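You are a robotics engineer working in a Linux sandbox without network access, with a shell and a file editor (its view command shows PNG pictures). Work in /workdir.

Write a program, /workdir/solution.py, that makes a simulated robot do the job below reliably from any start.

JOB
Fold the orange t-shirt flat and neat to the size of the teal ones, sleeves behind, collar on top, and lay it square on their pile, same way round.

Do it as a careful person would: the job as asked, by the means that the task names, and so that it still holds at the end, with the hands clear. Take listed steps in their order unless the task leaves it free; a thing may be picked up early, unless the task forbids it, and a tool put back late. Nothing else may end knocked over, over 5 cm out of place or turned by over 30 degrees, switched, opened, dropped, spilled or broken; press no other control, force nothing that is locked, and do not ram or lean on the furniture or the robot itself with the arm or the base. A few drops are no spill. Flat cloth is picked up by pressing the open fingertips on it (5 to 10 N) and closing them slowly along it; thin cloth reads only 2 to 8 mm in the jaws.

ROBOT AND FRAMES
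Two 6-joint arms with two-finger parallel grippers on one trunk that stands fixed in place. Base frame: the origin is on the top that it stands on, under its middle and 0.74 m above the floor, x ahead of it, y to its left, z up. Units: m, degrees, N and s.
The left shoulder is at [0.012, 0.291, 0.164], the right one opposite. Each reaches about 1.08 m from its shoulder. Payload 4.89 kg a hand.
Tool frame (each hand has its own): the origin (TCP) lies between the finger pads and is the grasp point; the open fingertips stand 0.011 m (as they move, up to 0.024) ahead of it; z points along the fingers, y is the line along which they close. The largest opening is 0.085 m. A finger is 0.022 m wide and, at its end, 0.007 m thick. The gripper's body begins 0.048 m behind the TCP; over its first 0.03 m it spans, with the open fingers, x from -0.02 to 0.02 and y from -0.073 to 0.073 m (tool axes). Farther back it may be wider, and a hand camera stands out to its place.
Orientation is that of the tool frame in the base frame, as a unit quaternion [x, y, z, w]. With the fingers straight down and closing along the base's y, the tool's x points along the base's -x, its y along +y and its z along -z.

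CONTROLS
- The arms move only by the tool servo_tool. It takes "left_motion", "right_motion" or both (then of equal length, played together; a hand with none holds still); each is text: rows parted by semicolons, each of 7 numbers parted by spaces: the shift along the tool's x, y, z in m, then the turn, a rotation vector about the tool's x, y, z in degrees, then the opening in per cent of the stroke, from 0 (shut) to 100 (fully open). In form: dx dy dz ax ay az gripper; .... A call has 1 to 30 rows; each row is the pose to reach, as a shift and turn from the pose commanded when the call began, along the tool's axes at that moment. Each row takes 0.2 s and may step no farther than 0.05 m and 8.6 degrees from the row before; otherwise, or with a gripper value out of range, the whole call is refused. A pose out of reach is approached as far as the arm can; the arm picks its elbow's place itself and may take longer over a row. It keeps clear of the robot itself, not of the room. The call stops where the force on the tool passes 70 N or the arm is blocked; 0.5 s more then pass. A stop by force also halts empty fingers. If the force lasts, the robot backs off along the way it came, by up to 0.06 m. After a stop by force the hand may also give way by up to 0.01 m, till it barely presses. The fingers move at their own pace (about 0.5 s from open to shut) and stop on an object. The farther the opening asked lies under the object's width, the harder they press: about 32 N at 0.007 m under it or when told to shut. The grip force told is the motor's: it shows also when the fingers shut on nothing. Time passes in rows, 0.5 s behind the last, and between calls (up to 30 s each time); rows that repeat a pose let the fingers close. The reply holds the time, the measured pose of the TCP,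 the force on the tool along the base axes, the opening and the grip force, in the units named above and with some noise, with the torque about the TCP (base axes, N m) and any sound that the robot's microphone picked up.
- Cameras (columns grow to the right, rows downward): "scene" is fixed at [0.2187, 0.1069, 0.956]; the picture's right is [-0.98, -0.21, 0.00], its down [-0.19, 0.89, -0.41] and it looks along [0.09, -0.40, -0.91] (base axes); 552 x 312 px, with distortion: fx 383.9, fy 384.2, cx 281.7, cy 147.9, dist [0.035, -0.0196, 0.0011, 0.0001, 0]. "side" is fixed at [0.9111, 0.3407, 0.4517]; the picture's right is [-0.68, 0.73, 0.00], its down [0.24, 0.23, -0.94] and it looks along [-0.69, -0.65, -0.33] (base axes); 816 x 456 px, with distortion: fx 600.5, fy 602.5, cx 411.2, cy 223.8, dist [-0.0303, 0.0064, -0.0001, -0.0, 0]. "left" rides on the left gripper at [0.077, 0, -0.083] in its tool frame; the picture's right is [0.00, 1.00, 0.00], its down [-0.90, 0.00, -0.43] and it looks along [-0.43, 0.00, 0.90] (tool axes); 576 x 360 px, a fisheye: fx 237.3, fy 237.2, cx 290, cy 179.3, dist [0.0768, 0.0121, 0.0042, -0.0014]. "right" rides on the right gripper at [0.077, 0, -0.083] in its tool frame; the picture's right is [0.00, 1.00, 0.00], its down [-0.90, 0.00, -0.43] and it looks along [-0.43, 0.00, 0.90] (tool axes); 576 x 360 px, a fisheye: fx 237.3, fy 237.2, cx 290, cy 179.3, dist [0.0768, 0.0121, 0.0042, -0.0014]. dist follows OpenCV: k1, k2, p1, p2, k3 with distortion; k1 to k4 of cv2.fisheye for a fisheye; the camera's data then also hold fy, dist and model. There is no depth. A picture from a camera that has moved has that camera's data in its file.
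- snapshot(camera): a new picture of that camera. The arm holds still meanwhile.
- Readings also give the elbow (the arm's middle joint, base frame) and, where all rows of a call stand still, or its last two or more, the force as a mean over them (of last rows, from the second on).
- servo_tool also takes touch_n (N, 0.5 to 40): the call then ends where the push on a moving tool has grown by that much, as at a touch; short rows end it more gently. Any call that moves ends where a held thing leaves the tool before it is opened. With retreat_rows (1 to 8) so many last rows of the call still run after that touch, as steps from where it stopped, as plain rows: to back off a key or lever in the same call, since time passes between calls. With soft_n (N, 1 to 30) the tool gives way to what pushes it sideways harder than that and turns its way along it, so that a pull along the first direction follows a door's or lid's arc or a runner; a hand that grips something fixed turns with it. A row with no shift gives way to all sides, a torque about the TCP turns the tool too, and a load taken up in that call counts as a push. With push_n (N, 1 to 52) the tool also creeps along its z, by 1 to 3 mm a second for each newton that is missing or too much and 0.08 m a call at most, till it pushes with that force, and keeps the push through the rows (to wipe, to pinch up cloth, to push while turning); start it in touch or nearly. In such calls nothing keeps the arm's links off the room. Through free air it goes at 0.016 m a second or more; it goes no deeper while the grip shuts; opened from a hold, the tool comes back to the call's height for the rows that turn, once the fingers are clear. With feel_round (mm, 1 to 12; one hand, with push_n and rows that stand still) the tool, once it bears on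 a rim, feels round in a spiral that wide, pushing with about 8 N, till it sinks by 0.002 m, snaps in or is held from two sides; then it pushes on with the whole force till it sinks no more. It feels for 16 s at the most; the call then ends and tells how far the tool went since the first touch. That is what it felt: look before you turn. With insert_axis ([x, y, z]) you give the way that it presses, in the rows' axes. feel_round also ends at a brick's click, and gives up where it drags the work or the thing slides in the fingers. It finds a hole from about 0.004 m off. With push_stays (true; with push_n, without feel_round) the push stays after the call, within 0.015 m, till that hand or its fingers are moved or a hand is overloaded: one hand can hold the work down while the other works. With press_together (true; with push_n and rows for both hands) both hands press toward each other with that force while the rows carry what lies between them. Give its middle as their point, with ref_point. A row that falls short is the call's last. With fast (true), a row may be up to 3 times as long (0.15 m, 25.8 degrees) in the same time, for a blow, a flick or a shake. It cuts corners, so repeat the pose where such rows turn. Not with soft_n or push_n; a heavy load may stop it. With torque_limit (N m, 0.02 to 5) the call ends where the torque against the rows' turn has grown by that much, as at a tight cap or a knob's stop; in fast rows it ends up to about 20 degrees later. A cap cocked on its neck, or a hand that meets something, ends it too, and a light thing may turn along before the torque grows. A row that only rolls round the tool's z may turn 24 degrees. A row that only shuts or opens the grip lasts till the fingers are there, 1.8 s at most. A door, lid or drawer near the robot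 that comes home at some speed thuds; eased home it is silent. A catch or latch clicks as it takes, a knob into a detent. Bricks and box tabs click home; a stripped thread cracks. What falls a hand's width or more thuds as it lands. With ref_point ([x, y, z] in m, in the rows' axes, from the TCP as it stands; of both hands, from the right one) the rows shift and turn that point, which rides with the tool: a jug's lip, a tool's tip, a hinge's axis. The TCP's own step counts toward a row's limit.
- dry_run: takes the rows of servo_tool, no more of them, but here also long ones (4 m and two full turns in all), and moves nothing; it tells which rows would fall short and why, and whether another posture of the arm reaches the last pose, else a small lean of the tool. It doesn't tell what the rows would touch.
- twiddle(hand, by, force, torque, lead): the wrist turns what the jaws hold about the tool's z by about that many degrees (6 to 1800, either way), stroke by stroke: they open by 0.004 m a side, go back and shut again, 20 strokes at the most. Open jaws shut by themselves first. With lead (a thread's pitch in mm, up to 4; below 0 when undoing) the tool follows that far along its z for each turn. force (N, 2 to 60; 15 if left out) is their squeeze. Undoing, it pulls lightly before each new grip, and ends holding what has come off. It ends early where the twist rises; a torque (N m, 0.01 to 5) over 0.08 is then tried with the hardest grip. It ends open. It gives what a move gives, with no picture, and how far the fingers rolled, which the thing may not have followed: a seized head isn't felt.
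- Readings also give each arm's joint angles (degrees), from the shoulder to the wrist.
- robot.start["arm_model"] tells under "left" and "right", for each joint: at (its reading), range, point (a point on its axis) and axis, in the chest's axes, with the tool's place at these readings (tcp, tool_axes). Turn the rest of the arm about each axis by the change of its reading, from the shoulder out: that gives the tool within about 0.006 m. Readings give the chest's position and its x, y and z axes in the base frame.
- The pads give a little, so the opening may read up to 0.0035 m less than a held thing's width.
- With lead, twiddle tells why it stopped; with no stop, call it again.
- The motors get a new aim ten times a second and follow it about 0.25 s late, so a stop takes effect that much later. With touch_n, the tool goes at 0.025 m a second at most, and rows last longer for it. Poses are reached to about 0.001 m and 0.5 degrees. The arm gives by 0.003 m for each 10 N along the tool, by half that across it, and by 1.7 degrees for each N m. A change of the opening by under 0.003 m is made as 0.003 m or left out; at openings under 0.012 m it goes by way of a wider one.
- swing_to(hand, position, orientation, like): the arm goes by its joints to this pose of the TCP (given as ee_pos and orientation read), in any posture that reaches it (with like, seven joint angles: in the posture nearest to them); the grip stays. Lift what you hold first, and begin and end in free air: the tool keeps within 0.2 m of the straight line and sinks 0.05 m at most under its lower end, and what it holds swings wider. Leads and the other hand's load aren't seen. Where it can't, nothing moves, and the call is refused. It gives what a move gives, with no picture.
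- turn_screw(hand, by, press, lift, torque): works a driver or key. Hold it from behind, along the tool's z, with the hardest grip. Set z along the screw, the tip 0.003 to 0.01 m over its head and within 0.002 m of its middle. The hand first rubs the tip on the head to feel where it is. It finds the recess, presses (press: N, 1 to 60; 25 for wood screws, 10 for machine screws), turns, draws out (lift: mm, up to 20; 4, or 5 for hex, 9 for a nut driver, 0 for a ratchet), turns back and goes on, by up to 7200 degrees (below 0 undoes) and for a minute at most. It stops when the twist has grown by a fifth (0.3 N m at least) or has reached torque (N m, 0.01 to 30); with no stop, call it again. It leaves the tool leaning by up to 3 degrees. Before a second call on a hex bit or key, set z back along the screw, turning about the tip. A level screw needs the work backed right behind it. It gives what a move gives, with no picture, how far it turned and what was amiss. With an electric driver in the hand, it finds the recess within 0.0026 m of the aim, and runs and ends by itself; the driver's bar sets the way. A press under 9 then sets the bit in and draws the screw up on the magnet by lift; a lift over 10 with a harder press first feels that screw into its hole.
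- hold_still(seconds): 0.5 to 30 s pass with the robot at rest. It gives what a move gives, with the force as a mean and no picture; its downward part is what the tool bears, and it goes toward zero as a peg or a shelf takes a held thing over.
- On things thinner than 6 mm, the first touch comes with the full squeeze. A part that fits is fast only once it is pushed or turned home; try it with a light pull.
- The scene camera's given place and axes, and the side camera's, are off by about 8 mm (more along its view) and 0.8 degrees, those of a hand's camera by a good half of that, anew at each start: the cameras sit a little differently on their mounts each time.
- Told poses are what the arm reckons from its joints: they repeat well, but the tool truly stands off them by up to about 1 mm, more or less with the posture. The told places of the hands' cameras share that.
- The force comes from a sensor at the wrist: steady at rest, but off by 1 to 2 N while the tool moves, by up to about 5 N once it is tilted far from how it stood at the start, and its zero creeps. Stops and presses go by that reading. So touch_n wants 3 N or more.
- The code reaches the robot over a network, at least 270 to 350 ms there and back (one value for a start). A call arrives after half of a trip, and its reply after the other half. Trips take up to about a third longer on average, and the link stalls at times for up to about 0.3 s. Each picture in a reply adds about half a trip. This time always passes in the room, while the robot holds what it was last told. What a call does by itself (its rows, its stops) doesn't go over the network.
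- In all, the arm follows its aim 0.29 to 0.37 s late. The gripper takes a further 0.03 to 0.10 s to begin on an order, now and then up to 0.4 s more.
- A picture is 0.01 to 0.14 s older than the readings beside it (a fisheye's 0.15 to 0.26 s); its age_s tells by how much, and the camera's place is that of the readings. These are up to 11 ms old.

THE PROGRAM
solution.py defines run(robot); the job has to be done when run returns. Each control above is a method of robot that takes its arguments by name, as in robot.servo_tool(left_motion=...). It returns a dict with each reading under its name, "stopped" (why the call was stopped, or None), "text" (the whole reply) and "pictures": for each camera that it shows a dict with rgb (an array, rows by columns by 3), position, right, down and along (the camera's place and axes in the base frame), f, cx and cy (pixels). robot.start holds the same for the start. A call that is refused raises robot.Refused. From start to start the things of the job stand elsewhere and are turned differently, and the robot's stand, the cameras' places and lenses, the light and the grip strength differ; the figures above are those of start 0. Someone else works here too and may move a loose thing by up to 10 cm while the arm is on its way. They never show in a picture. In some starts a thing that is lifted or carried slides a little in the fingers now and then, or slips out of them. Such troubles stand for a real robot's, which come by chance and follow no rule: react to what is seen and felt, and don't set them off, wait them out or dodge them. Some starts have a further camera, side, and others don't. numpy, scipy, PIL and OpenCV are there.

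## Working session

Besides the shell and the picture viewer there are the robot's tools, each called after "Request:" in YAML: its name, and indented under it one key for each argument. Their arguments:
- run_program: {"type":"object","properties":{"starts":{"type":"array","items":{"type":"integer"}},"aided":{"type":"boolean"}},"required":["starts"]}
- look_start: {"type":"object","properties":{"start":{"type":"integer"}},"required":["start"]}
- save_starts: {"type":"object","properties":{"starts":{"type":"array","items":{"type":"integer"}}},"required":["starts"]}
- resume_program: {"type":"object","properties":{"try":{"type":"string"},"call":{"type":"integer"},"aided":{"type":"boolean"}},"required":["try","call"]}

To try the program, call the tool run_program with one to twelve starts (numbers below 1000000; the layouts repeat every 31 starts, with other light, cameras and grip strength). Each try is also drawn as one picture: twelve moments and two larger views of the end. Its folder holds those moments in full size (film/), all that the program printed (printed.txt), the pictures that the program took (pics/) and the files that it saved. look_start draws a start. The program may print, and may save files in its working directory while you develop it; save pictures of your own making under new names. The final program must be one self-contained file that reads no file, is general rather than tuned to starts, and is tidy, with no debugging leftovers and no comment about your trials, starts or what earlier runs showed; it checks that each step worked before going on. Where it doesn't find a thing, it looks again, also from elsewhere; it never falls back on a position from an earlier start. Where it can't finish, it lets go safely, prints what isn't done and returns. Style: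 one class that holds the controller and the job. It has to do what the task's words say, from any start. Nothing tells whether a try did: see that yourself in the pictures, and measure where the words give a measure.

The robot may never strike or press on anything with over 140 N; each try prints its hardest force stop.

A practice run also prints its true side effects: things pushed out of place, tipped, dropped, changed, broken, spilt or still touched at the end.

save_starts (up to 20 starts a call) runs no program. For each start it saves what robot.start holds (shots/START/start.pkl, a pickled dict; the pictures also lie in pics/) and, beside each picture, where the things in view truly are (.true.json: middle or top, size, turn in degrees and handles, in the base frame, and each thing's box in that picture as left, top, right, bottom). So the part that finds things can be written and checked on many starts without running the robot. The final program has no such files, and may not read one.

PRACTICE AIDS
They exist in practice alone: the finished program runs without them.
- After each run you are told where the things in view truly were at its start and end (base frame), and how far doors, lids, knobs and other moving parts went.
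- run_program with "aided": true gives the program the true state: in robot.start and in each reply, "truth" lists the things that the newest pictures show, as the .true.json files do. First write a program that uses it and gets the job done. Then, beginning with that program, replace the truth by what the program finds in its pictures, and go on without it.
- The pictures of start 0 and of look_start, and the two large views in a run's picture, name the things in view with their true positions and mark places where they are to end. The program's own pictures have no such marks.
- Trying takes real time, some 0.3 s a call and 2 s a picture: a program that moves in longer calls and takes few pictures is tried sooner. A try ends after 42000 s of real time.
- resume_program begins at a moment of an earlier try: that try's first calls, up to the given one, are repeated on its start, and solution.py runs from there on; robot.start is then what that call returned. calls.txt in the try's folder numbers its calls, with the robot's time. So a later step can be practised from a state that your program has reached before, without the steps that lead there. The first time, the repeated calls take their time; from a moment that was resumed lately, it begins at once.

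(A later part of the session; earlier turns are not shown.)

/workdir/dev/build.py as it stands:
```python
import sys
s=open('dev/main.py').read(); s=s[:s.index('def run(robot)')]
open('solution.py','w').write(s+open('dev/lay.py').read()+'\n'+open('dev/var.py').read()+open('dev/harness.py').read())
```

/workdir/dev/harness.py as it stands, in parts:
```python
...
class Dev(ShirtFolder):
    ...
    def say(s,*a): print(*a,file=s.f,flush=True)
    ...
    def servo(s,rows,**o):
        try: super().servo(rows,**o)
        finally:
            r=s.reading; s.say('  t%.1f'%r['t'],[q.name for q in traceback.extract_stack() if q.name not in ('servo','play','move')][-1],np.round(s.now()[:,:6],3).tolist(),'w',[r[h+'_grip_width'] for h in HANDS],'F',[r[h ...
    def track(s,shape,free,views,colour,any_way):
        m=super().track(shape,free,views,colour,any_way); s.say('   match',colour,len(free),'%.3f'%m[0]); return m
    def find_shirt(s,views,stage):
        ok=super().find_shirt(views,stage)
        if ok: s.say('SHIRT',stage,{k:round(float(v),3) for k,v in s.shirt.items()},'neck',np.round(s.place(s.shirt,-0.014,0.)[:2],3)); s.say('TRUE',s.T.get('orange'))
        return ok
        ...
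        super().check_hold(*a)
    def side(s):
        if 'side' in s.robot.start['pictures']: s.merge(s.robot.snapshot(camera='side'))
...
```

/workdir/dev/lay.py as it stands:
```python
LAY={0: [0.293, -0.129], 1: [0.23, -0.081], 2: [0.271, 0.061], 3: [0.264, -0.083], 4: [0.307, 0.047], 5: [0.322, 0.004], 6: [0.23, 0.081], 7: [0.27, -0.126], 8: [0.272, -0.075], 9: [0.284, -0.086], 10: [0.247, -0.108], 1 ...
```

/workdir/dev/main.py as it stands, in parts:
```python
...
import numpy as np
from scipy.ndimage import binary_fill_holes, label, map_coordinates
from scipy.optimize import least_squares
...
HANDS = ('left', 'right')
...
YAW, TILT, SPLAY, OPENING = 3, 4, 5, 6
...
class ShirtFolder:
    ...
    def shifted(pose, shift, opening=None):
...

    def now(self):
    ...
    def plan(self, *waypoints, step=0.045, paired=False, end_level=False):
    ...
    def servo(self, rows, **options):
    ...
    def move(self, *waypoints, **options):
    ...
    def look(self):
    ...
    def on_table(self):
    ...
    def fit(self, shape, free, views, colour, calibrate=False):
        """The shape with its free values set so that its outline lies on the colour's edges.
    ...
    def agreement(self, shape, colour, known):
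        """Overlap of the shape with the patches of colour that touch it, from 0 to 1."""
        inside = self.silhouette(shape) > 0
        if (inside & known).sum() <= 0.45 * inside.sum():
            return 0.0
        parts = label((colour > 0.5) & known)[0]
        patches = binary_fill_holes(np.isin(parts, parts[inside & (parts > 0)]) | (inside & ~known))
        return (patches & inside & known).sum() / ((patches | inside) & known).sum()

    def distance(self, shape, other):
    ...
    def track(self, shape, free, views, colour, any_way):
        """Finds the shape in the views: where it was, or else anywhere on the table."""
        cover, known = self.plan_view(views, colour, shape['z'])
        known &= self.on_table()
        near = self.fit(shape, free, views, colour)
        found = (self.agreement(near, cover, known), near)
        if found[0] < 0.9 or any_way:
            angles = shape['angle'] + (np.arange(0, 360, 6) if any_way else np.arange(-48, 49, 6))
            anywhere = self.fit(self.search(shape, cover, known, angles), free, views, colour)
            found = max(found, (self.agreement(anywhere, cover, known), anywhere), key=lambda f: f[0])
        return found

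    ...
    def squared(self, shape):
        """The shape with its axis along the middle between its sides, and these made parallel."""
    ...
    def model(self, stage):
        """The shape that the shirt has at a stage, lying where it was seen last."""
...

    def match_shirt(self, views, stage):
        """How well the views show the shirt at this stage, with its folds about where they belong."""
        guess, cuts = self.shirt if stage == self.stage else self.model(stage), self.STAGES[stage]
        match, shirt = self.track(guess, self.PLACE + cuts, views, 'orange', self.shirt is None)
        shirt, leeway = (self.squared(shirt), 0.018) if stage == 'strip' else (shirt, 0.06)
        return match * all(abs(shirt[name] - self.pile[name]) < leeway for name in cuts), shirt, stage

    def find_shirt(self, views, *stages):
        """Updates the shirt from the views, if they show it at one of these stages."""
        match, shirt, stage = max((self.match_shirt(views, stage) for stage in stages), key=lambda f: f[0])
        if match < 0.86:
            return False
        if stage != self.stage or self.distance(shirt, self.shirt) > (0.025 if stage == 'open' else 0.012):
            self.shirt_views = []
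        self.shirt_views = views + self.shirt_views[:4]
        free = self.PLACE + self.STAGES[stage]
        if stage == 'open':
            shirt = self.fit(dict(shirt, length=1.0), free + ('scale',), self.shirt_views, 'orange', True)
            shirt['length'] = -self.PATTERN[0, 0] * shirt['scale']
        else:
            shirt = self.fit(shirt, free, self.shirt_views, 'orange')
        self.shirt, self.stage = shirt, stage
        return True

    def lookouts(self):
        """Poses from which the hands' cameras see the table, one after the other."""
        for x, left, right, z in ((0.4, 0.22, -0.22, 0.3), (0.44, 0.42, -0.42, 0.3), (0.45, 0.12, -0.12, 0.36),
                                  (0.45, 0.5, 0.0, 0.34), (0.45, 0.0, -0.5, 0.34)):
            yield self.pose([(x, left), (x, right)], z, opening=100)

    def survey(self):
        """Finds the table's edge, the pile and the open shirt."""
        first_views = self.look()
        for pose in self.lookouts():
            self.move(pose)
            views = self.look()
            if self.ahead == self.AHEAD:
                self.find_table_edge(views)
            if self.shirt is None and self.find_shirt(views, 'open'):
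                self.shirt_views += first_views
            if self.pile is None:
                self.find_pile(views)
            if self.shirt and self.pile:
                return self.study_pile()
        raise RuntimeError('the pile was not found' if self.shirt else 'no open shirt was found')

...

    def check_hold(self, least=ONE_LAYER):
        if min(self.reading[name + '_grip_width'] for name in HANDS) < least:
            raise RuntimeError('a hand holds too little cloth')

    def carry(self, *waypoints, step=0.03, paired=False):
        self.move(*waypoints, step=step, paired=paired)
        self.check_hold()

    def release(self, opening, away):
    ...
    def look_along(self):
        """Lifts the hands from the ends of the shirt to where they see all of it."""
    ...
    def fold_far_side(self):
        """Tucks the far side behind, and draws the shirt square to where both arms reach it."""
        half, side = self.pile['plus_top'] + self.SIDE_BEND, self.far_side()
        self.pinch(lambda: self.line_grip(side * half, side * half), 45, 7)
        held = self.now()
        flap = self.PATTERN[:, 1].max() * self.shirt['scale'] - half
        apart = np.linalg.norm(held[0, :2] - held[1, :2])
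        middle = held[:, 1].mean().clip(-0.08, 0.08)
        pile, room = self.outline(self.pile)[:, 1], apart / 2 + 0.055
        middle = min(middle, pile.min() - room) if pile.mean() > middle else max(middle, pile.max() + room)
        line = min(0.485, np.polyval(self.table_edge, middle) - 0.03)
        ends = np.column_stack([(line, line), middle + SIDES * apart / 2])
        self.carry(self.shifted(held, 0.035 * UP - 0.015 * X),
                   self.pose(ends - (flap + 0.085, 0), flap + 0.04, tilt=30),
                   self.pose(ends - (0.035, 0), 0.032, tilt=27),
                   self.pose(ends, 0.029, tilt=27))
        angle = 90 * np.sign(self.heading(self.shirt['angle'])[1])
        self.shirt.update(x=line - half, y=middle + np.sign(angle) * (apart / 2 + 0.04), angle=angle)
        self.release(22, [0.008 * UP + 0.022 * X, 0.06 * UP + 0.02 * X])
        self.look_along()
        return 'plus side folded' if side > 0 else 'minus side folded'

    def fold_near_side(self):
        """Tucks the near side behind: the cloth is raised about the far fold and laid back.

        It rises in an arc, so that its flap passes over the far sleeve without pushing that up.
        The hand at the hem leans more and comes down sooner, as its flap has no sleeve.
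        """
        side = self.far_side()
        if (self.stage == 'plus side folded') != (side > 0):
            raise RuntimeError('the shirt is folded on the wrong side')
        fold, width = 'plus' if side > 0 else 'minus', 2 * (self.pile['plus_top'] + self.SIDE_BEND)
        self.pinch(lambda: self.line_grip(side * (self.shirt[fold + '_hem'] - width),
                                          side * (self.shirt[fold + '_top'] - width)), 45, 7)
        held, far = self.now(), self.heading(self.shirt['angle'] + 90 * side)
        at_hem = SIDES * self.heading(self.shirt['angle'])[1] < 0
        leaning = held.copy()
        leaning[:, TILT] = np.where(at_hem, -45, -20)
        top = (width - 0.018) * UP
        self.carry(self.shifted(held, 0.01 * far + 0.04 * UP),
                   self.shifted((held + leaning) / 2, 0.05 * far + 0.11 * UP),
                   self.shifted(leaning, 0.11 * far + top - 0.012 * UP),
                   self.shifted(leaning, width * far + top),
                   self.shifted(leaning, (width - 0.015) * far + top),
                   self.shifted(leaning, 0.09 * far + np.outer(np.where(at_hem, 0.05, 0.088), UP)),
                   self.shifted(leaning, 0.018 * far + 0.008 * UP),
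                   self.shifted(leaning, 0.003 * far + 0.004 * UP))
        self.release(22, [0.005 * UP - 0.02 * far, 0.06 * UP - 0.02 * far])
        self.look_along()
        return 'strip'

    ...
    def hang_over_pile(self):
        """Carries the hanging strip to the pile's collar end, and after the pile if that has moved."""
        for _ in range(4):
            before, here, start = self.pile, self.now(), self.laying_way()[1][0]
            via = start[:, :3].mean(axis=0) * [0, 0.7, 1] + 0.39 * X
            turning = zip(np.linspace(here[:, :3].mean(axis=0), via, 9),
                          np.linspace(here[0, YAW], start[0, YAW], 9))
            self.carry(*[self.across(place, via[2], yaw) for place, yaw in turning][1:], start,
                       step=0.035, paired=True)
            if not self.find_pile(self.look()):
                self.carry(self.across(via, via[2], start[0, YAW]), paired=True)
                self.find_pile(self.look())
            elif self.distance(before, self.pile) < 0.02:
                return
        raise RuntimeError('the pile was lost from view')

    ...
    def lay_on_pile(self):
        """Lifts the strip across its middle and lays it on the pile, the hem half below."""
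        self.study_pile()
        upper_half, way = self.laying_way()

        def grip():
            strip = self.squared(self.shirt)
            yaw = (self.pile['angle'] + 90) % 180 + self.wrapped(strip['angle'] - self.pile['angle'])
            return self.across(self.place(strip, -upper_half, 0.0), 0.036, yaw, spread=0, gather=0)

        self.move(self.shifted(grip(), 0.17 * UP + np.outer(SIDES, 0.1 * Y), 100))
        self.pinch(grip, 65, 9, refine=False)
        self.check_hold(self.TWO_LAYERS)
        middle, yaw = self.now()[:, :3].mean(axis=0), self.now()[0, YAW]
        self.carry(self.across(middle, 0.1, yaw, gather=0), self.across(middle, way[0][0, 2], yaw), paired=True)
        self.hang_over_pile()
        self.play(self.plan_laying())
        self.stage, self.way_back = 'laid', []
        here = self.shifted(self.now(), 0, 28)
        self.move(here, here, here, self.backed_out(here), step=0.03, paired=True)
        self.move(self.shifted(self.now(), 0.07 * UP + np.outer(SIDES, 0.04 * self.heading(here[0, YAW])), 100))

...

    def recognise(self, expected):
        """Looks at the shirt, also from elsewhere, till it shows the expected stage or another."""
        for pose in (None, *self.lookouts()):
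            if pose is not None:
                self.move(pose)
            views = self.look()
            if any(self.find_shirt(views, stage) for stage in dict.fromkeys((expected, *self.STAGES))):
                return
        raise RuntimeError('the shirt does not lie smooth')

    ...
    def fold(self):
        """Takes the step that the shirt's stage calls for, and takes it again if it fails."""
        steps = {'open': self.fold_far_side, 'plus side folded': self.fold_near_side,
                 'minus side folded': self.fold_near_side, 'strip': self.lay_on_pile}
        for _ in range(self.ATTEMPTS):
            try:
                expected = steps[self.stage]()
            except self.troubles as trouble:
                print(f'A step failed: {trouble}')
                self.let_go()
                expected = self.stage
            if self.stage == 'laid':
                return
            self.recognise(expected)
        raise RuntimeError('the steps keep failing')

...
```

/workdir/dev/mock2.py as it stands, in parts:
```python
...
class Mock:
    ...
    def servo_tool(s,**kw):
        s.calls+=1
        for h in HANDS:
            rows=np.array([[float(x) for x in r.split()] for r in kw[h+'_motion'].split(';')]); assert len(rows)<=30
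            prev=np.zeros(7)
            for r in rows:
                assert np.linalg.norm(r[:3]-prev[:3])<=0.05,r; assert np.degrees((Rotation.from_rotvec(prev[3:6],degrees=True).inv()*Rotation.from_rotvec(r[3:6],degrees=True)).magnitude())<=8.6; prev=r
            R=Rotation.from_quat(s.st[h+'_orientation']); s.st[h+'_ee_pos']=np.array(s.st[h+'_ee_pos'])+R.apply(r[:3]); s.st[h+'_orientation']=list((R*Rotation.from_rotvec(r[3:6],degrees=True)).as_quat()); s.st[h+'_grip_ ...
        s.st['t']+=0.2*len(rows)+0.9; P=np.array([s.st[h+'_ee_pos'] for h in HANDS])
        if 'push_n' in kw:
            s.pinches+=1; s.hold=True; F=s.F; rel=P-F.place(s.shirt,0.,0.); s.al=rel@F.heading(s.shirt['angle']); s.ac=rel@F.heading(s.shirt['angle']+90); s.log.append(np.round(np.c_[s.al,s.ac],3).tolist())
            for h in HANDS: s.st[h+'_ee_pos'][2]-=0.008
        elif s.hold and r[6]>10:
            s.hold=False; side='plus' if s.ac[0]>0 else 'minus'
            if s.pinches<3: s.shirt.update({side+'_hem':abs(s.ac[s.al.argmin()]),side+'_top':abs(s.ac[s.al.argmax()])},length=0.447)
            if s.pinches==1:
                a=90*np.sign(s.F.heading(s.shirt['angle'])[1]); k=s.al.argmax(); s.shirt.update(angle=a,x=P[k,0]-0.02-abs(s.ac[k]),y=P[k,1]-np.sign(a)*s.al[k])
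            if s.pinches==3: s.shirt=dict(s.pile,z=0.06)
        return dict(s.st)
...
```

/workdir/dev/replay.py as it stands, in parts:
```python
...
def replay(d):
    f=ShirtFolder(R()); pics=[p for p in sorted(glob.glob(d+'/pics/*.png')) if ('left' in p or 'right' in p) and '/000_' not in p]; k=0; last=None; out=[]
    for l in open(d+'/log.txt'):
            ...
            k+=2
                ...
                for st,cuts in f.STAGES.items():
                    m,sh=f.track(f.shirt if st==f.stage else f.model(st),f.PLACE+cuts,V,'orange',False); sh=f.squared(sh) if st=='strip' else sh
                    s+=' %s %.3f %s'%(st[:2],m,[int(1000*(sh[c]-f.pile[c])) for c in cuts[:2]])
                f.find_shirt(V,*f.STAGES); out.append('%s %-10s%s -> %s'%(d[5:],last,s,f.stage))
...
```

View /workdir/dev/b.png

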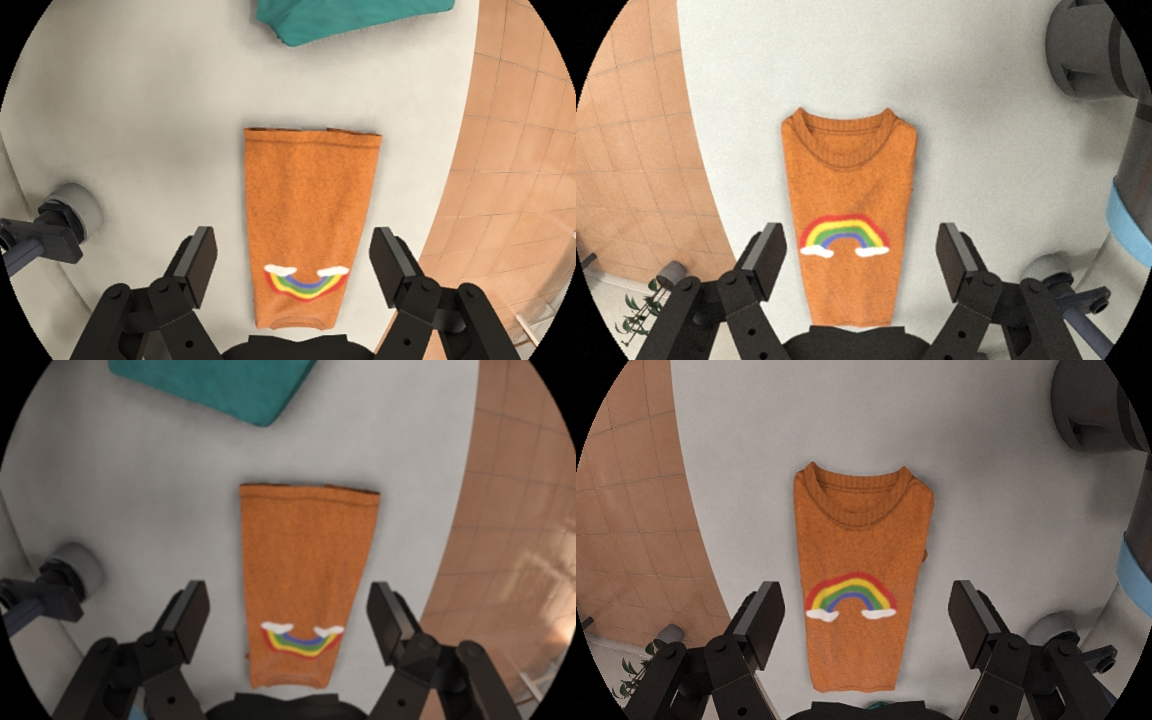

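```bash
cd /workdir && python3 - <<'E'
s=open('dev/main.py').read()
def rep(a,b):
    global s
    assert s.count(a)==1,a
    s=s.replace(a,b)
a=s.index('    def match_shirt('); b=s.index('    def lookouts(')
s=s[:a]+'''    def match_shirt(self, views, stage):
        """How well the views show the shirt at this stage, its shape then, and the values fitted.

        Folds that come out far from where they belong are kept in their place instead.
        """
        guess, cuts = self.shirt if stage == self.stage else self.model(stage), self.STAGES[stage]
        for free in (self.PLACE + cuts, self.PLACE):
            match, shirt = self.track(guess, free, views, 'orange', self.shirt is None)
            if stage == 'strip':
                shirt = self.squared(shirt)
            if all(abs(shirt[name] - self.pile[name]) < 0.04 for name in cuts):
                break
        return match, shirt, free

    def find_shirt(self, views, *stages):
        """Updates the shirt from the views, if they show it at one of these stages."""
        found = {stage: self.match_shirt(views, stage) for stage in stages}
        stage = max(found, key=lambda name: found[name][0])
        match, shirt, free = found[stage]
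        if match < 0.86:
            return False
        if stage != self.stage or self.distance(shirt, self.shirt) > (0.025 if stage == 'open' else 0.012):
            self.shirt_views = []
        self.shirt_views = views + self.shirt_views[:4]
        if stage == 'open':
            shirt = self.fit(dict(shirt, length=1.0), free + ('scale',), self.shirt_views, 'orange', True)
            shirt['length'] = -self.PATTERN[0, 0] * shirt['scale']
        else:
            shirt = self.fit(shirt, free, self.shirt_views, 'orange')
        self.shirt, self.stage = shirt, stage
        return True

'''+s[b:]
rep('''        patches = binary_fill_holes(np.isin(parts, parts[inside & (parts > 0)]) | (inside & ~known))
''','''        patches = np.isin(parts, parts[inside & (parts > 0)]) | (inside & ~known)
        patches = binary_fill_holes(binary_closing(patches, np.ones((7, 7))))
''')
rep('import binary_fill_holes,','import binary_closing, binary_fill_holes,')
open('dev/main.py','w').write(s)
s=open('dev/replay.py').read()
rep('''m,sh=f.track(f.shirt if st==f.stage else f.model(st),f.PLACE+cuts,V,'orange',False); sh=f.squared(sh) if st=='strip' else sh''','''m,sh,fr=f.match_shirt(V,st)''')
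rep("cuts[:2]])","cuts[:2]] if len(fr)>3 else '')")
rep('Pool(4)','Pool(2)')
open('dev/replay.py','w').write(s)
E
OMP_NUM_THREADS=1 OPENBLAS_NUM_THREADS=1 timeout 570 python3 dev/replay.py '025_start9[3457]*' '025_start103330' '026_*' 2>&1 | cut -c1-170
```

```text
025_start93000 look_along op 0.808  pl 0.968 [-3, 0] mi 0.861 [-6, 10] st 0.684  -> plus side folded
025_start93000 look_along op 0.607  pl 0.636  mi 0.725 [-16, 7] st 0.959 [-6, -6] -> strip
025_start94166 look_along op 0.980  pl 0.985 [1, 5] mi 0.906  st 0.694  -> plus side folded
025_start94166 look_along op 0.833  pl 0.831  mi 0.914 [-19, 7] st 0.969 [-5, -5] -> strip
025_start95294 look_along op 0.824  pl 0.981 [3, 0] mi 0.866 [2, 11] st 0.680  -> plus side folded
025_start95294 look_along op 0.595  pl 0.650  mi 0.697  st 0.964 [-8, -8] -> strip
025_start97602 look_along op 0.813  pl 0.970 [-5, 1] mi 0.863 [-6, 9] st 0.710  -> plus side folded
025_start97602 look_along op 0.593  pl 0.680  mi 0.695 [-10, 14] st 0.952 [-8, -8] -> strip
025_start103330 look_along op 0.799  pl 0.970 [-7, 0] mi 0.864 [-7, 2] st 0.715  -> plus side folded
025_start103330 look_along op 0.608  pl 0.689  mi 0.705  st 0.953 [-6, -6] -> strip
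026_start108501 let_go     op 0.936  pl 0.804  mi 0.796  st 0.565 [10, 10] -> open
026_start108501 look_along op 0.887  pl 0.990 [11, 9] mi 0.865  st 0.688  -> plus side folded
026_start108501 look_along op 0.724  pl 0.722  mi 0.810  st 0.971 [-4, -4] -> strip
026_start109650 look_along op 0.877  pl 0.978 [-1, 3] mi 0.872 [-2, 2] st 0.698  -> plus side folded
026_start109650 let_go     op 0.734  pl 0.967 [-5, -3] mi 0.832  st 0.479 [-19, -19] -> plus side folded
026_start109650 look_along op 0.707  pl 0.722  mi 0.774  st 0.953 [-5, -5] -> strip
026_start110807 look_along op 0.825  pl 0.970 [3, 4] mi 0.867 [0, 16] st 0.681  -> plus side folded
026_start110807 look_along op 0.626  pl 0.671  mi 0.720  st 0.956 [-6, -6] -> strip
026_start110807 let_go     op 0.710  pl 0.706  mi 0.784  st 0.921 [-9, -9] -> strip
026_start111953 look_along op 0.823  pl 0.978 [2, 0] mi 0.865 [-1, 23] st 0.707  -> plus side folded
026_start111953 look_along op 0.614  pl 0.684  mi 0.696 [5, 31] st 0.952 [-4, -4] -> strip
026_start111953 let_go     op 0.232  pl 0.203  mi 0.295  st 0.338 [-15, -15] -> strip
026_start111953 recognise  op 0.156  pl 0.244  mi 0.202  st 0.402 [-4, -4] -> strip
026_start111953 recognise  op 0.321  pl 0.263  mi 0.422 [0, 0] st 0.333 [-7, -7] -> strip
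026_start113095 let_go     op 0.513  pl 0.695  mi 0.696  st 0.802 [6, 6] -> open
026_start113095 recognise  op 0.446  pl 0.611  mi 0.596  st 0.783 [8, 8] -> open
026_start113095 recognise  op 0.650  pl 0.768  mi 0.693  st 0.946 [-11, -11] -> strip
026_start113095 let_go     op 0.655  pl 0.637  mi 0.685  st 0.854 [-10, -10] -> strip
026_start113095 recognise  op 0.455  pl 0.645  mi 0.631  st 0.826 [-9, -9] -> strip
026_start114244 look_along op 0.823  pl 0.981 [-2, 1] mi 0.864  st 0.705  -> plus side folded
026_start114244 let_go     op 0.534  pl 0.756  mi 0.715 [0, 0] st 0.923 [2, 2] -> strip
026_start114244 let_go     op 0.506  pl 0.591  mi 0.577  st 0.631 [13, 13] -> strip
026_start115384 look_along op 0.806  pl 0.865 [0, 8] mi 0.976 [0, 3] st 0.705  -> minus side folded
026_start115384 look_along op 0.547  pl 0.670  mi 0.657  st 0.959 [-8, -8] -> strip
026_start116533 look_along op 0.809  pl 0.866 [-1, -2] mi 0.979 [-1, 4] st 0.685  -> minus side folded
026_start116533 look_along op 0.562  pl 0.694  mi 0.686  st 0.956 [-5, -5] -> strip
026_start117682 look_along op 0.805  pl 0.859 [-1, 12] mi 0.976 [0, 6] st 0.698  -> minus side folded
026_start117682 look_along op 0.596  pl 0.716  mi 0.709  st 0.962 [-2, -2] -> strip
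026_start118842 look_along op 0.973  pl 0.979  mi 0.901  st 0.721  -> plus side folded
026_start118842 look_along op 0.740  pl 0.674  mi 0.800 [-6, 1] st 0.959 [-6, -6] -> strip
026_start119975 look_along op 0.822  pl 0.978 [0, 1] mi 0.864 [0, -2] st 0.704  -> plus side folded
026_start119975 let_go     op 0.627  pl 0.856  mi 0.793 [-2, 24] st 0.874 [17, 17] -> strip
026_start119975 let_go     op 0.514  pl 0.508  mi 0.672  st 0.612 [8, 8] -> strip
026_start121135 look_along op 0.823  pl 0.977 [-1, 4] mi 0.868 [-3, 8] st 0.689  -> plus side folded
026_start121135 look_along op 0.593  pl 0.664  mi 0.698  st 0.957 [-9, -9] -> strip
```

```bash
cd /workdir && python3 - <<'E'
s=open('dev/main.py').read()
def rep(a,b):
    global s
    assert s.count(a)==1,a
    s=s.replace(a,b)
rep('''        known &= self.on_table()
''','''        cover *= self.on_table()
''')
rep('''        """How well the views show the shirt at this stage, its shape then, and the values fitted.

        Folds that come out far from where they belong are kept in their place instead.
''','''        """By what margin the views show the shirt at this stage, its shape then, and the values fitted.

        Folds that come out far from where they belong are kept in their place instead.
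''')
rep('''        return match, shirt, free
''','''        return match - (0.88 if stage == 'strip' else 0.85), shirt, free
''')
rep('''        match, shirt, free = found[stage]
        if match < 0.86:
''','''        margin, shirt, free = found[stage]
        if margin < 0:
''')
rep('''        self.look_along()
        return 'plus side folded' if side > 0 else 'minus side folded'
''','''        self.look_along()
''')
rep('''        self.look_along()
        return 'strip'
''','''        self.look_along()
''')
rep('''    def recognise(self, expected):
        """Looks at the shirt, also from elsewhere, till it shows the expected stage or another."""
''','''    def recognise(self):
        """Looks at the shirt, also from elsewhere, till it shows one of the stages."""
''')
rep('''            views = self.look()
            if any(self.find_shirt(views, stage) for stage in dict.fromkeys((expected, *self.STAGES))):
''','''            if self.find_shirt(self.look(), *self.STAGES):
''')
rep('''                expected = steps[self.stage]()''','''                steps[self.stage]()''')
rep('''                expected = self.stage
''','')
rep('self.recognise(expected)','self.recognise()')
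rep('''    def carry(self, *waypoints, step=0.03, paired=False):
        self.move(*waypoints, step=step, paired=paired)
        self.check_hold()
''','''    def holds(self, least=ONE_LAYER):
        return min(self.reading[name + '_grip_width'] for name in HANDS) >= least

    def tuck(self, *waypoints):
        """Takes a side through its fold. If a hand loses it near the end, the way out is onward."""
        rows = self.plan(*waypoints, step=0.03)
        try:
            self.play(rows)
        except RuntimeError:
            done = len(self.way_back) - 1
            if done > 0.7 * len(rows) and not self.holds():
                self.way_back = list(rows[done:])
            raise

    def carry(self, *waypoints, step=0.03):
        self.move(*waypoints, step=step, paired=True)
        self.check_hold()
''')
a=s.index('    def holds(');b=s.index('    def tuck(');h=s[a:b]; s=s[:a]+s[b:]
rep('''    def check_hold(self, least=ONE_LAYER):
        if min(self.reading[name + '_grip_width'] for name in HANDS) < least:
''',h+'''    def check_hold(self, least=ONE_LAYER):
        if not self.holds(least):
''')
import re
def retuck(start,end):
    global s
    a=s.index(start); b=s.index(end,a); t=s[a:b].replace('self.carry(','self.tuck(').replace('\n                   ','\n                  '); s=s[:a]+t+s[b:]
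retuck('        self.carry(self.shifted(held, 0.035','        angle = 90')
retuck('        self.carry(self.shifted(held, 0.01 * far','        self.release')
rep('''[1:], start,
                       step=0.035, paired=True)''','''[1:], start, step=0.035)''')
rep('''start[0, YAW]), paired=True)''','''start[0, YAW]))''')
rep('''way[0][0, 2], yaw), paired=True)''','''way[0][0, 2], yaw))''')
open('dev/main.py','w').write(s)
s=open('dev/mock2.py').read()
rep("s.st[h+'_grip_width']=max(r[6]*0.00085,0.0062)","s.st[h+'_grip_width']=max(r[6]*0.00085,0.0062); s.st[h+'_grasp_force']=25")
open('dev/mock2.py','w').write(s)
s=open('dev/harness.py').read()
rep('''    def find_shirt(s,views,stage):
        ok=super().find_shirt(views,stage)
        if ok: s.say('SHIRT',stage,''','''    def find_shirt(s,views,*stages):
        ok=super().find_shirt(views,*stages)
        if ok: s.say('SHIRT',s.stage,''')
rep("""'F',[r[h+'_ft_force'] for h in HANDS])""","""'F',[r[h+'_ft_force'] for h in HANDS],'G',[r[h+'_grasp_force'] for h in HANDS])""")
rep('''    def side(s):''','''    DROP=None; pinches=0
    def squeeze(s):
        super().squeeze(); s.pinches+=1
    def play(s,rows):
        if s.DROP and s.way_back and s.pinches==s.DROP[0]:
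            (_,share,hand),s.DROP=s.DROP,None; k=int(share*len(rows)); super().play(rows[:k])
            o=np.zeros(2); o[hand]=30; here=s.now(); s.servo(np.array([s.shifted(here,0,o)]*3+[here]*3))
            raise RuntimeError('dropped on purpose at %d of %d'%(k,len(rows)))
        super().play(rows)
    def side(s):''')
open('dev/harness.py','w').write(s)
E
diff dev/main_v26.py dev/main.py | grep -c . ; awk 'length>112' dev/main.py; python3 dev/mock2.py 1 2 19; OMP_NUM_THREADS=1 OPENBLAS_NUM_THREADS=1 timeout 450 python3 dev/replay.py '025_start9[346]*' '026_start118842' '026_start119975' '026_start108501' 2>&1 | cut -c1-170
```

```text
164
            pile = self.fit(dict(pile, z=guess['z']), free + self.CUTS + ('length', 'z'), self.pile_views, 'teal')
  lay [[[15, 4], [15, 39]], [[30, 4], [30, 39]], [[45, -1], [45, 32]]] The shirt lies folded on the pile.
1 ok t 73 calls 28 snaps 22 cpu 9
  lay [[[0, 39], [0, 4]], [[12, 33], [12, 3]], [[50, 32], [50, -1]]] The shirt lies folded on the pile.
2 ok t 72 calls 28 snaps 22 cpu 8
  lay [[[45, 4], [45, 39]], [[45, 3], [45, 38]], [[45, -1], [45, 32]]] The shirt lies folded on the pile.
19 ok t 72 calls 28 snaps 22 cpu 8
025_start93000 look_along op -0.063  pl 0.118 [-3, 0] mi 0.011 [-6, 10] st -0.196  -> plus side folded
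025_start93000 look_along op -0.297  pl -0.194  mi -0.150 [-16, 7] st 0.079 [-6, -6] -> strip
025_start94166 look_along op -0.039  pl 0.135 [1, 5] mi 0.024 [-1, 16] st -0.186  -> plus side folded
025_start94166 look_along op -0.278  pl -0.168  mi -0.149  st 0.089 [-5, -5] -> strip
025_start96460 look_along op -0.049  pl 0.120 [-1, 1] mi 0.015 [-2, 5] st -0.177  -> plus side folded
025_start96460 look_along op -0.301  pl -0.173  mi -0.149  st 0.073 [-3, -3] -> strip
026_start118842 look_along op -0.046  pl 0.129  mi -0.004 [0, 4] st -0.159  -> plus side folded
026_start118842 look_along op -0.324  pl -0.176  mi -0.170 [-6, 1] st 0.079 [-6, -6] -> strip
026_start119975 look_along op -0.048  pl 0.127 [0, 1] mi 0.014 [0, -2] st -0.176  -> plus side folded
026_start119975 let_go     op -0.222  pl 0.007  mi -0.057 [-2, 24] st -0.005 [17, 17] -> plus side folded
026_start119975 let_go     op -0.348  pl -0.167  mi -0.178  st -0.238 [-4, -4] -> plus side folded
026_start108501 let_go     op 0.080  pl -0.050  mi -0.054  st -0.315 [10, 10] -> open
026_start108501 look_along op -0.013  pl 0.140 [11, 9] mi 0.008  st -0.192  -> plus side folded
026_start108501 look_along op -0.257  pl -0.148  mi -0.116 [0, -4] st 0.091 [-4, -4] -> strip
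```

```bash
cd /workdir && python3 - <<'E'
s=open('dev/main.py').read()
a="""            pile = self.fit(dict(pile, z=guess['z']), free + self.CUTS + ('length', 'z'), self.pile_views, 'teal')
            self.pile = self.squared(pile)
"""
b="""            free += self.CUTS + ('length', 'z')
            self.pile = self.squared(self.fit(dict(pile, z=guess['z']), free, self.pile_views, 'teal'))
"""
assert a in s; open('dev/main.py','w').write(s.replace(a,b))
print([124000+31*37*j+L for j,L in enumerate([0,2,4,6,7,9,11,14,16,18,19])])
E
python3 dev/mock2.py 3 && cp dev/main.py solution.py
```

```text
[124000, 125149, 126298, 127447, 128595, 129744, 130893, 132043, 133192, 134341, 135489]
  lay [[[15, 4], [15, 39]], [[30, 4], [30, 39]], [[45, -1], [45, 32]]] The shirt lies folded on the pile.
3 ok t 71 calls 28 snaps 22 cpu 7
```

Request:
run_program:
  starts: [119975,124000,125149,126298,127447,128595,129744,130893,132043,133192,134341,135489]
  aided: false

```text
start 119975: the program ran to its end; ended at 356 s after 190 calls; force stops 0; side effects: none; picture: runs/028_start119975/film.png
truly, at the start (base frame, m): orange t-shirt middle [0.322, 0.004, 0.002], its own corners (two of the hem, then the upper outer ends) [[0.497, 0.229, 0.002], [0.164, 0.242, 0.002], [0.065, -0.1, 0.002], [0.568, -0.118, 0.002]], the middle of its top edge [0.314, -0.199, 0.002], 100% lying open; folded teal t-shirt middle [0.303, 0.432, 0.031], turned 77.0 degrees; folded teal t-shirt middle [0.307, 0.442, 0.01], turned 74.0 degrees
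truly, at the end (base frame, m): orange t-shirt middle [0.389, 0.006, 0.008], its own corners (two of the hem, then the upper outer ends) [[0.409, 0.206, 0.002], [0.368, 0.202, 0.001], [0.44, -0.093, 0.005], [0.322, -0.085, 0.001]], the middle of its top edge [0.389, -0.172, 0.002], 45% lying open
A step failed: a hand does not close firmly
A step failed: the shirt no longer lies as it did
A step failed: the shirt no longer lies as it did
A step failed: the shirt no longer lies as it did
A step failed: the shirt no longer lies as it did
A step failed: the shirt no longer lies as it did
Not done: the shirt is not folded and laid on the pile, as the steps keep failing.

start 124000: the program ran to its end; ended at 177 s after 90 calls; force stops 0; side effects: none; picture: runs/028_start124000/film.png
truly, at the start (base frame, m): orange t-shirt middle [0.293, -0.129, 0.002], its own corners (two of the hem, then the upper outer ends) [[0.388, 0.14, 0.002], [0.068, 0.047, 0.002], [0.083, -0.309, 0.003], [0.567, -0.168, 0.003]], the middle of its top edge [0.349, -0.324, 0.002], 100% lying open; folded teal t-shirt middle [0.276, 0.313, 0.031], turned 104.0 degrees
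truly, at the end (base frame, m): orange t-shirt middle [0.309, 0.31, 0.056], its own corners (two of the hem, then the upper outer ends) [[0.241, 0.247, 0.045], [0.235, 0.316, 0.048], [0.242, 0.256, 0.054], [0.268, 0.271, 0.054]], the middle of its top edge [0.199, 0.295, 0.043], 27% lying open; folded teal t-shirt middle [0.276, 0.313, 0.031], turned 104.0 degrees; folded teal t-shirt middle [0.274, 0.315, 0.01], turned 101.0 degrees
A step failed: a hand does not close firmly
A step failed: a hand does not close firmly
A step failed: a hand does not close firmly
The shirt lies folded on the pile.

start 125149: the program ran to its end; ended at 204 s after 97 calls; force stops 0; side effects: none; picture: runs/028_start125149/film.png
truly, at the start (base frame, m): orange t-shirt middle [0.271, 0.061, 0.002], its own corners (two of the hem, then the upper outer ends) [[0.094, -0.162, 0.002], [0.427, -0.178, 0.002], [0.529, 0.164, 0.003], [0.025, 0.186, 0.002]], the middle of its top edge [0.281, 0.264, 0.002], 100% lying open; folded teal t-shirt middle [0.275, -0.342, 0.031], turned -61.0 degrees; folded teal t-shirt middle [0.278, -0.353, 0.01], turned -64.0 degrees
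truly, at the end (base frame, m): orange t-shirt middle [0.306, 0.062, 0.006], its own corners (two of the hem, then the upper outer ends) [[0.229, -0.167, 0.002], [0.369, -0.165, 0.001], [0.289, 0.163, 0.001], [0.151, 0.196, 0.002]], the middle of its top edge [0.301, 0.26, 0.002], 63% lying open; folded teal t-shirt middle [0.275, -0.342, 0.031], turned -61.0 degrees; folded teal t-shirt middle [0.278, -0.353, 0.01], turned -64.0 degrees
A step failed: a hand does not close firmly
A step failed: a hand does not close firmly
A step failed: a hand does not close firmly
A step failed: a hand does not close firmly
A step failed: a hand does not close firmly
A step failed: a hand does not close firmly
A step failed: a hand does not close firmly
Not done: the shirt is not folded and laid on the pile, as the steps keep failing.

start 126298: the program ran to its end; ended at 202 s after 97 calls; force stops 0; side effects: none; picture: runs/028_start126298/film.png
truly, at the start (base frame, m): orange t-shirt middle [0.307, 0.047, 0.002], its own corners (two of the hem, then the upper outer ends) [[0.147, -0.189, 0.002], [0.48, -0.18, 0.002], [0.556, 0.169, 0.003], [0.051, 0.155, 0.003]], the middle of its top edge [0.301, 0.25, 0.002], 100% lying open; folded teal t-shirt middle [0.309, -0.362, 0.031], turned -110.0 degrees
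truly, at the end (base frame, m): orange t-shirt middle [0.326, 0.053, 0.006], its own corners (two of the hem, then the upper outer ends) [[0.241, -0.176, 0.002], [0.372, -0.174, 0.002], [0.297, 0.156, 0.001], [0.154, 0.177, 0.002]], the middle of its top edge [0.334, 0.25, 0.002], 64% lying open; folded teal t-shirt middle [0.309, -0.362, 0.031], turned -110.0 degrees; folded teal t-shirt middle [0.304, -0.366, 0.01], turned -113.0 degrees
A step failed: a hand does not close firmly
A step failed: a hand does not close firmly
A step failed: a hand does not close firmly
A step failed: a hand does not close firmly
A step failed: a hand does not close firmly
A step failed: a hand does not close firmly
A step failed: a hand does not close firmly
Not done: the shirt is not folded and laid on the pile, as the steps keep failing.

start 127447: the program ran to its end; ended at 123 s after 68 calls; force stops 0; side effects: none; picture: runs/028_start127447/film.png
truly, at the start (base frame, m): orange t-shirt middle [0.23, 0.081, 0.002], its own corners (two of the hem, then the upper outer ends) [[0.077, -0.16, 0.002], [0.409, -0.14, 0.002], [0.475, 0.21, 0.003], [-0.029, 0.181, 0.003]], the middle of its top edge [0.218, 0.284, 0.002], 100% lying open; folded teal t-shirt middle [0.282, -0.329, 0.031], turned -75.0 degrees; folded teal t-shirt middle [0.284, -0.331, 0.01], turned -78.0 degrees
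truly, at the end (base frame, m): orange t-shirt middle [0.253, 0.086, 0.004], its own corners (two of the hem, then the upper outer ends) [[0.134, -0.15, 0.002], [0.391, -0.134, 0.006], [0.441, 0.22, 0.002], [0.034, 0.196, 0.002]], the middle of its top edge [0.254, 0.286, 0.002], 82% lying open; folded teal t-shirt middle [0.282, -0.329, 0.031], turned -75.0 degrees; folded teal t-shirt middle [0.284, -0.331, 0.01], turned -78.0 degrees
A step failed: a hand does not close firmly
A step failed: a hand does not close firmly
A step failed: a hand does not close firmly
A step failed: a hand does not close firmly
A step failed: the shirt is folded on the wrong side
A step failed: the shirt is folded on the wrong side
A step failed: the shirt is folded on the wrong side
A step failed: the shirt is folded on the wrong side
Not done: the shirt is not folded and laid on the pile, as the steps keep failing.

start 128595: the program ran to its end; ended at 266 s after 153 calls; force stops 0; side effects: none; picture: runs/028_start128595/film.png
truly, at the start (base frame, m): orange t-shirt middle [0.27, -0.126, 0.002], its own corners (two of the hem, then the upper outer ends) [[0.503, 0.039, 0.002], [0.188, 0.147, 0.002], [-0.006, -0.152, 0.003], [0.471, -0.316, 0.003]], the middle of its top edge [0.204, -0.318, 0.002], 100% lying open; folded teal t-shirt middle [0.424, 0.332, 0.031], turned 106.0 degrees; folded teal t-shirt middle [0.422, 0.335, 0.01], turned 104.0 degrees
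truly, at the end (base frame, m): orange t-shirt middle [0.326, -0.148, 0.008], its own corners (two of the hem, then the upper outer ends) [[0.491, 0.041, 0.002], [0.395, 0.064, 0.002], [0.271, -0.244, 0.001], [0.445, -0.312, 0.002]], the middle of its top edge [0.236, -0.326, 0.002], 59% lying open; folded teal t-shirt middle [0.424, 0.332, 0.031], turned 106.0 degrees; folded teal t-shirt middle [0.422, 0.335, 0.01], turned 104.0 degrees
A step failed: a hand does not close firmly
A step failed: a hand does not close firmly
A step failed: the shirt no longer lies as it did
A step failed: the shirt no longer lies as it did
A step failed: the shirt no longer lies as it did
A step failed: the shirt no longer lies as it did
A step failed: the shirt no longer lies as it did
Not done: the shirt is not folded and laid on the pile, as the steps keep failing.

start 129744: the program ran to its end; ended at 120 s after 57 calls; force stops 0; side effects: none; picture: runs/028_start129744/film.png
truly, at the start (base frame, m): orange t-shirt middle [0.284, -0.086, 0.002], its own corners (two of the hem, then the upper outer ends) [[0.422, 0.163, 0.002], [0.091, 0.124, 0.002], [0.047, -0.229, 0.003], [0.548, -0.17, 0.003]], the middle of its top edge [0.307, -0.287, 0.002], 100% lying open; folded teal t-shirt middle [0.329, 0.274, 0.031], turned 114.0 degrees; folded teal t-shirt middle [0.326, 0.283, 0.01], turned 111.0 degrees
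truly, at the end (base frame, m): orange t-shirt middle [0.302, -0.086, 0.005], its own corners (two of the hem, then the upper outer ends) [[0.409, 0.159, 0.002], [0.139, 0.126, 0.004], [0.097, -0.229, 0.002], [0.522, -0.182, 0.001]], the middle of its top edge [0.327, -0.284, 0.002], 87% lying open; folded teal t-shirt middle [0.329, 0.274, 0.031], turned 114.0 degrees; folded teal t-shirt middle [0.326, 0.283, 0.01], turned 111.0 degrees
A step failed: a hand does not close firmly
A step failed: a hand does not close firmly
A step failed: a hand does not close firmly
A step failed: the shirt is folded on the wrong side
A step failed: the shirt is folded on the wrong side
A step failed: the shirt is folded on the wrong side
A step failed: the shirt is folded on the wrong side
A step failed: the shirt is folded on the wrong side
Not done: the shirt is not folded and laid on the pile, as the steps keep failing.

start 130893: the program ran to its end; ended at 108 s after 51 calls; force stops 0; side effects: none; picture: runs/028_start130893/film.png
truly, at the start (base frame, m): orange t-shirt middle [0.233, -0.059, 0.002], its own corners (two of the hem, then the upper outer ends) [[0.405, 0.168, 0.002], [0.072, 0.177, 0.002], [-0.022, -0.167, 0.003], [0.482, -0.18, 0.003]], the middle of its top edge [0.228, -0.262, 0.002], 100% lying open; folded teal t-shirt middle [0.346, 0.379, 0.031], turned 79.0 degrees; folded teal t-shirt middle [0.349, 0.39, 0.01], turned 76.0 degrees
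truly, at the end (base frame, m): orange t-shirt middle [0.359, 0.374, 0.058], its own corners (two of the hem, then the upper outer ends) [[0.289, 0.377, 0.06], [0.287, 0.417, 0.051], [0.305, 0.339, 0.074], [0.332, 0.415, 0.069]], the middle of its top edge [0.255, 0.401, 0.043], 27% lying open; folded teal t-shirt middle [0.346, 0.379, 0.031], turned 79.0 degrees; folded teal t-shirt middle [0.349, 0.39, 0.01], turned 76.0 degrees
The shirt lies folded on the pile.

start 132043: the program ran to its end; ended at 159 s after 77 calls; force stops 0; side effects: none; picture: runs/028_start132043/film.png
truly, at the start (base frame, m): orange t-shirt middle [0.319, -0.108, 0.002], its own corners (two of the hem, then the upper outer ends) [[0.499, 0.113, 0.002], [0.166, 0.133, 0.002], [0.06, -0.208, 0.003], [0.564, -0.237, 0.003]], the middle of its top edge [0.307, -0.311, 0.002], 100% lying open
truly, at the end (base frame, m): orange t-shirt middle [0.312, 0.292, 0.056], its own corners (two of the hem, then the upper outer ends) [[0.247, 0.325, 0.043], [0.275, 0.347, 0.047], [0.243, 0.286, 0.068], [0.277, 0.348, 0.051]], the middle of its top edge [0.212, 0.354, 0.043], 28% lying open; folded teal t-shirt middle [0.29, 0.316, 0.031], turned 62.0 degrees; folded teal t-shirt middle [0.296, 0.318, 0.01], turned 59.0 degrees
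A step failed: a hand does not close firmly
A step failed: a hand does not close firmly
The shirt lies folded on the pile.

start 133192: the program ran to its end; ended at 277 s after 157 calls; force stops 0; side effects: none; picture: runs/028_start133192/film.png
truly, at the start (base frame, m): orange t-shirt middle [0.237, -0.069, 0.002], its own corners (two of the hem, then the upper outer ends) [[0.429, 0.142, 0.002], [0.099, 0.18, 0.002], [-0.027, -0.154, 0.003], [0.475, -0.212, 0.003]], the middle of its top edge [0.214, -0.271, 0.002], 100% lying open; folded teal t-shirt middle [0.348, 0.378, 0.031], turned 116.0 degrees; folded teal t-shirt middle [0.346, 0.389, 0.01], turned 114.0 degrees
truly, at the end (base frame, m): orange t-shirt middle [0.375, -0.078, 0.008], its own corners (two of the hem, then the upper outer ends) [[0.419, 0.13, 0.002], [0.36, 0.117, 0.001], [0.408, -0.196, 0.005], [0.31, -0.157, 0.001]], the middle of its top edge [0.366, -0.257, 0.002], 47% lying open; folded teal t-shirt middle [0.348, 0.378, 0.031], turned 116.0 degrees; folded teal t-shirt middle [0.346, 0.389, 0.01], turned 114.0 degrees
A step failed: a hand does not close firmly
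A step failed: a hand does not close firmly
A step failed: the shirt no longer lies as it did
A step failed: the shirt no longer lies as it did
A step failed: the shirt no longer lies as it did
A step failed: the shirt no longer lies as it did
Not done: the shirt is not folded and laid on the pile, as the steps keep failing.

start 134341: the program ran to its end; ended at 110 s after 63 calls; force stops 0; side effects: none; picture: runs/028_start134341/film.png
truly, at the start (base frame, m): orange t-shirt middle [0.296, 0.041, 0.002], its own corners (two of the hem, then the upper outer ends) [[0.455, 0.278, 0.002], [0.123, 0.267, 0.002], [0.048, -0.082, 0.003], [0.552, -0.066, 0.003]], the middle of its top edge [0.303, -0.162, 0.002], 100% lying open; folded teal t-shirt middle [0.396, 0.45, 0.031], turned 109.0 degrees; folded teal t-shirt middle [0.394, 0.456, 0.01], turned 107.0 degrees
truly, at the end (base frame, m): orange t-shirt middle [0.316, 0.043, 0.005], its own corners (two of the hem, then the upper outer ends) [[0.435, 0.275, 0.002], [0.17, 0.266, 0.005], [0.101, -0.081, 0.002], [0.526, -0.071, 0.002]], the middle of its top edge [0.324, -0.157, 0.002], 86% lying open; folded teal t-shirt middle [0.396, 0.45, 0.031], turned 109.0 degrees; folded teal t-shirt middle [0.394, 0.456, 0.01], turned 107.0 degrees
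A step failed: a hand does not close firmly
A step failed: a hand does not close firmly
A step failed: a hand does not close firmly
A step failed: the shirt is folded on the wrong side
A step failed: the shirt is folded on the wrong side
A step failed: the shirt is folded on the wrong side
A step failed: the shirt is folded on the wrong side
A step failed: the shirt is folded on the wrong side
Not done: the shirt is not folded and laid on the pile, as the steps keep failing.

start 135489: the program ran to its end; ended at 109 s after 62 calls; force stops 0; side effects: none; picture: runs/028_start135489/film.png
truly, at the start (base frame, m): orange t-shirt middle [0.234, -0.113, 0.002], its own corners (two of the hem, then the upper outer ends) [[0.414, 0.108, 0.002], [0.082, 0.128, 0.002], [-0.025, -0.212, 0.003], [0.478, -0.243, 0.003]], the middle of its top edge [0.221, -0.315, 0.002], 100% lying open
truly, at the end (base frame, m): orange t-shirt middle [0.25, -0.117, 0.005], its own corners (two of the hem, then the upper outer ends) [[0.398, 0.103, 0.002], [0.126, 0.12, 0.004], [0.022, -0.219, 0.002], [0.448, -0.253, 0.001]], the middle of its top edge [0.235, -0.316, 0.002], 86% lying open; folded teal t-shirt middle [0.269, 0.324, 0.031], turned 91.0 degrees; folded teal t-shirt middle [0.27, 0.333, 0.01], turned 88.0 degrees
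A step failed: a hand does not close firmly
A step failed: a hand does not close firmly
A step failed: stopped in row 7 (right hand): the arm was blocked (arm near the robot's body); the commanded pose is now the measured one
A step failed: a hand does not close firmly
A step failed: the shirt is folded on the wrong side
A step failed: the shirt is folded on the wrong side
A step failed: the shirt is folded on the wrong side
A step failed: the shirt is folded on the wrong side
Not done: the shirt is not folded and laid on the pile, as the steps keep failing.
```

```bash
cd /workdir && cmp dev/main.py solution.py; sed -n 10,40p runs/028_start126298/calls.txt | tr '\n' ';'; python3 - <<'E'
s=open('dev/harness.py').read()
print(s[s.index('DROP=None'):s.index('def side')])
E
cat > dev/var.py <<'E'
VAR={k:dict(FIRM=-1) for k in range(20)}
E
python3 dev/build.py && tail -5 solution.py
```

```text
10 12.6 s snapshot;11 13.2 s snapshot;12 15.4 s servo_tool;13 26.4 s servo_tool;14 28.1 s servo_tool;15 29.7 s servo_tool;16 31.4 s servo_tool;17 34.0 s servo_tool;18 34.4 s snapshot;19 35.0 s snapshot;20 37.9 s servo_tool;21 38.2 s snapshot;22 38.8 s snapshot;23 41.0 s servo_tool;24 46.6 s servo_tool;25 48.3 s servo_tool;26 53.4 s servo_tool;27 55.8 s servo_tool;28 58.5 s servo_tool;29 58.9 s snapshot;30 59.5 s snapshot;31 62.3 s servo_tool;32 62.7 s snapshot;33 63.3 s snapshot;34 66.3 s servo_tool;35 75.5 s servo_tool;36 77.2 s servo_tool;37 78.8 s servo_tool;38 80.5 s servo_tool;39 83.1 s servo_tool;40 83.5 s snapshot;DROP=None; pinches=0
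    def squeeze(s):
        super().squeeze(); s.pinches+=1
    def play(s,rows):
        if s.DROP and s.way_back and s.pinches==s.DROP[0]:
            (_,share,hand),s.DROP=s.DROP,None; k=int(share*len(rows)); super().play(rows[:k])
            o=np.zeros(2); o[hand]=30; here=s.now(); s.servo(np.array([s.shifted(here,0,o)]*3+[here]*3))
            raise RuntimeError('dropped on purpose at %d of %d'%(k,len(rows)))
        super().play(rows)
    
        o=super().packet_overhang(); s.say('OVERHANG',np.round(1000*o)); return o
def run(robot):
    d=Dev(robot)
    try: d.do_job(); d.side(); d.result()
    except Exception as e: d.say(traceback.format_exc()); print('FAILED',repr(e)[:150]); d.look()
```

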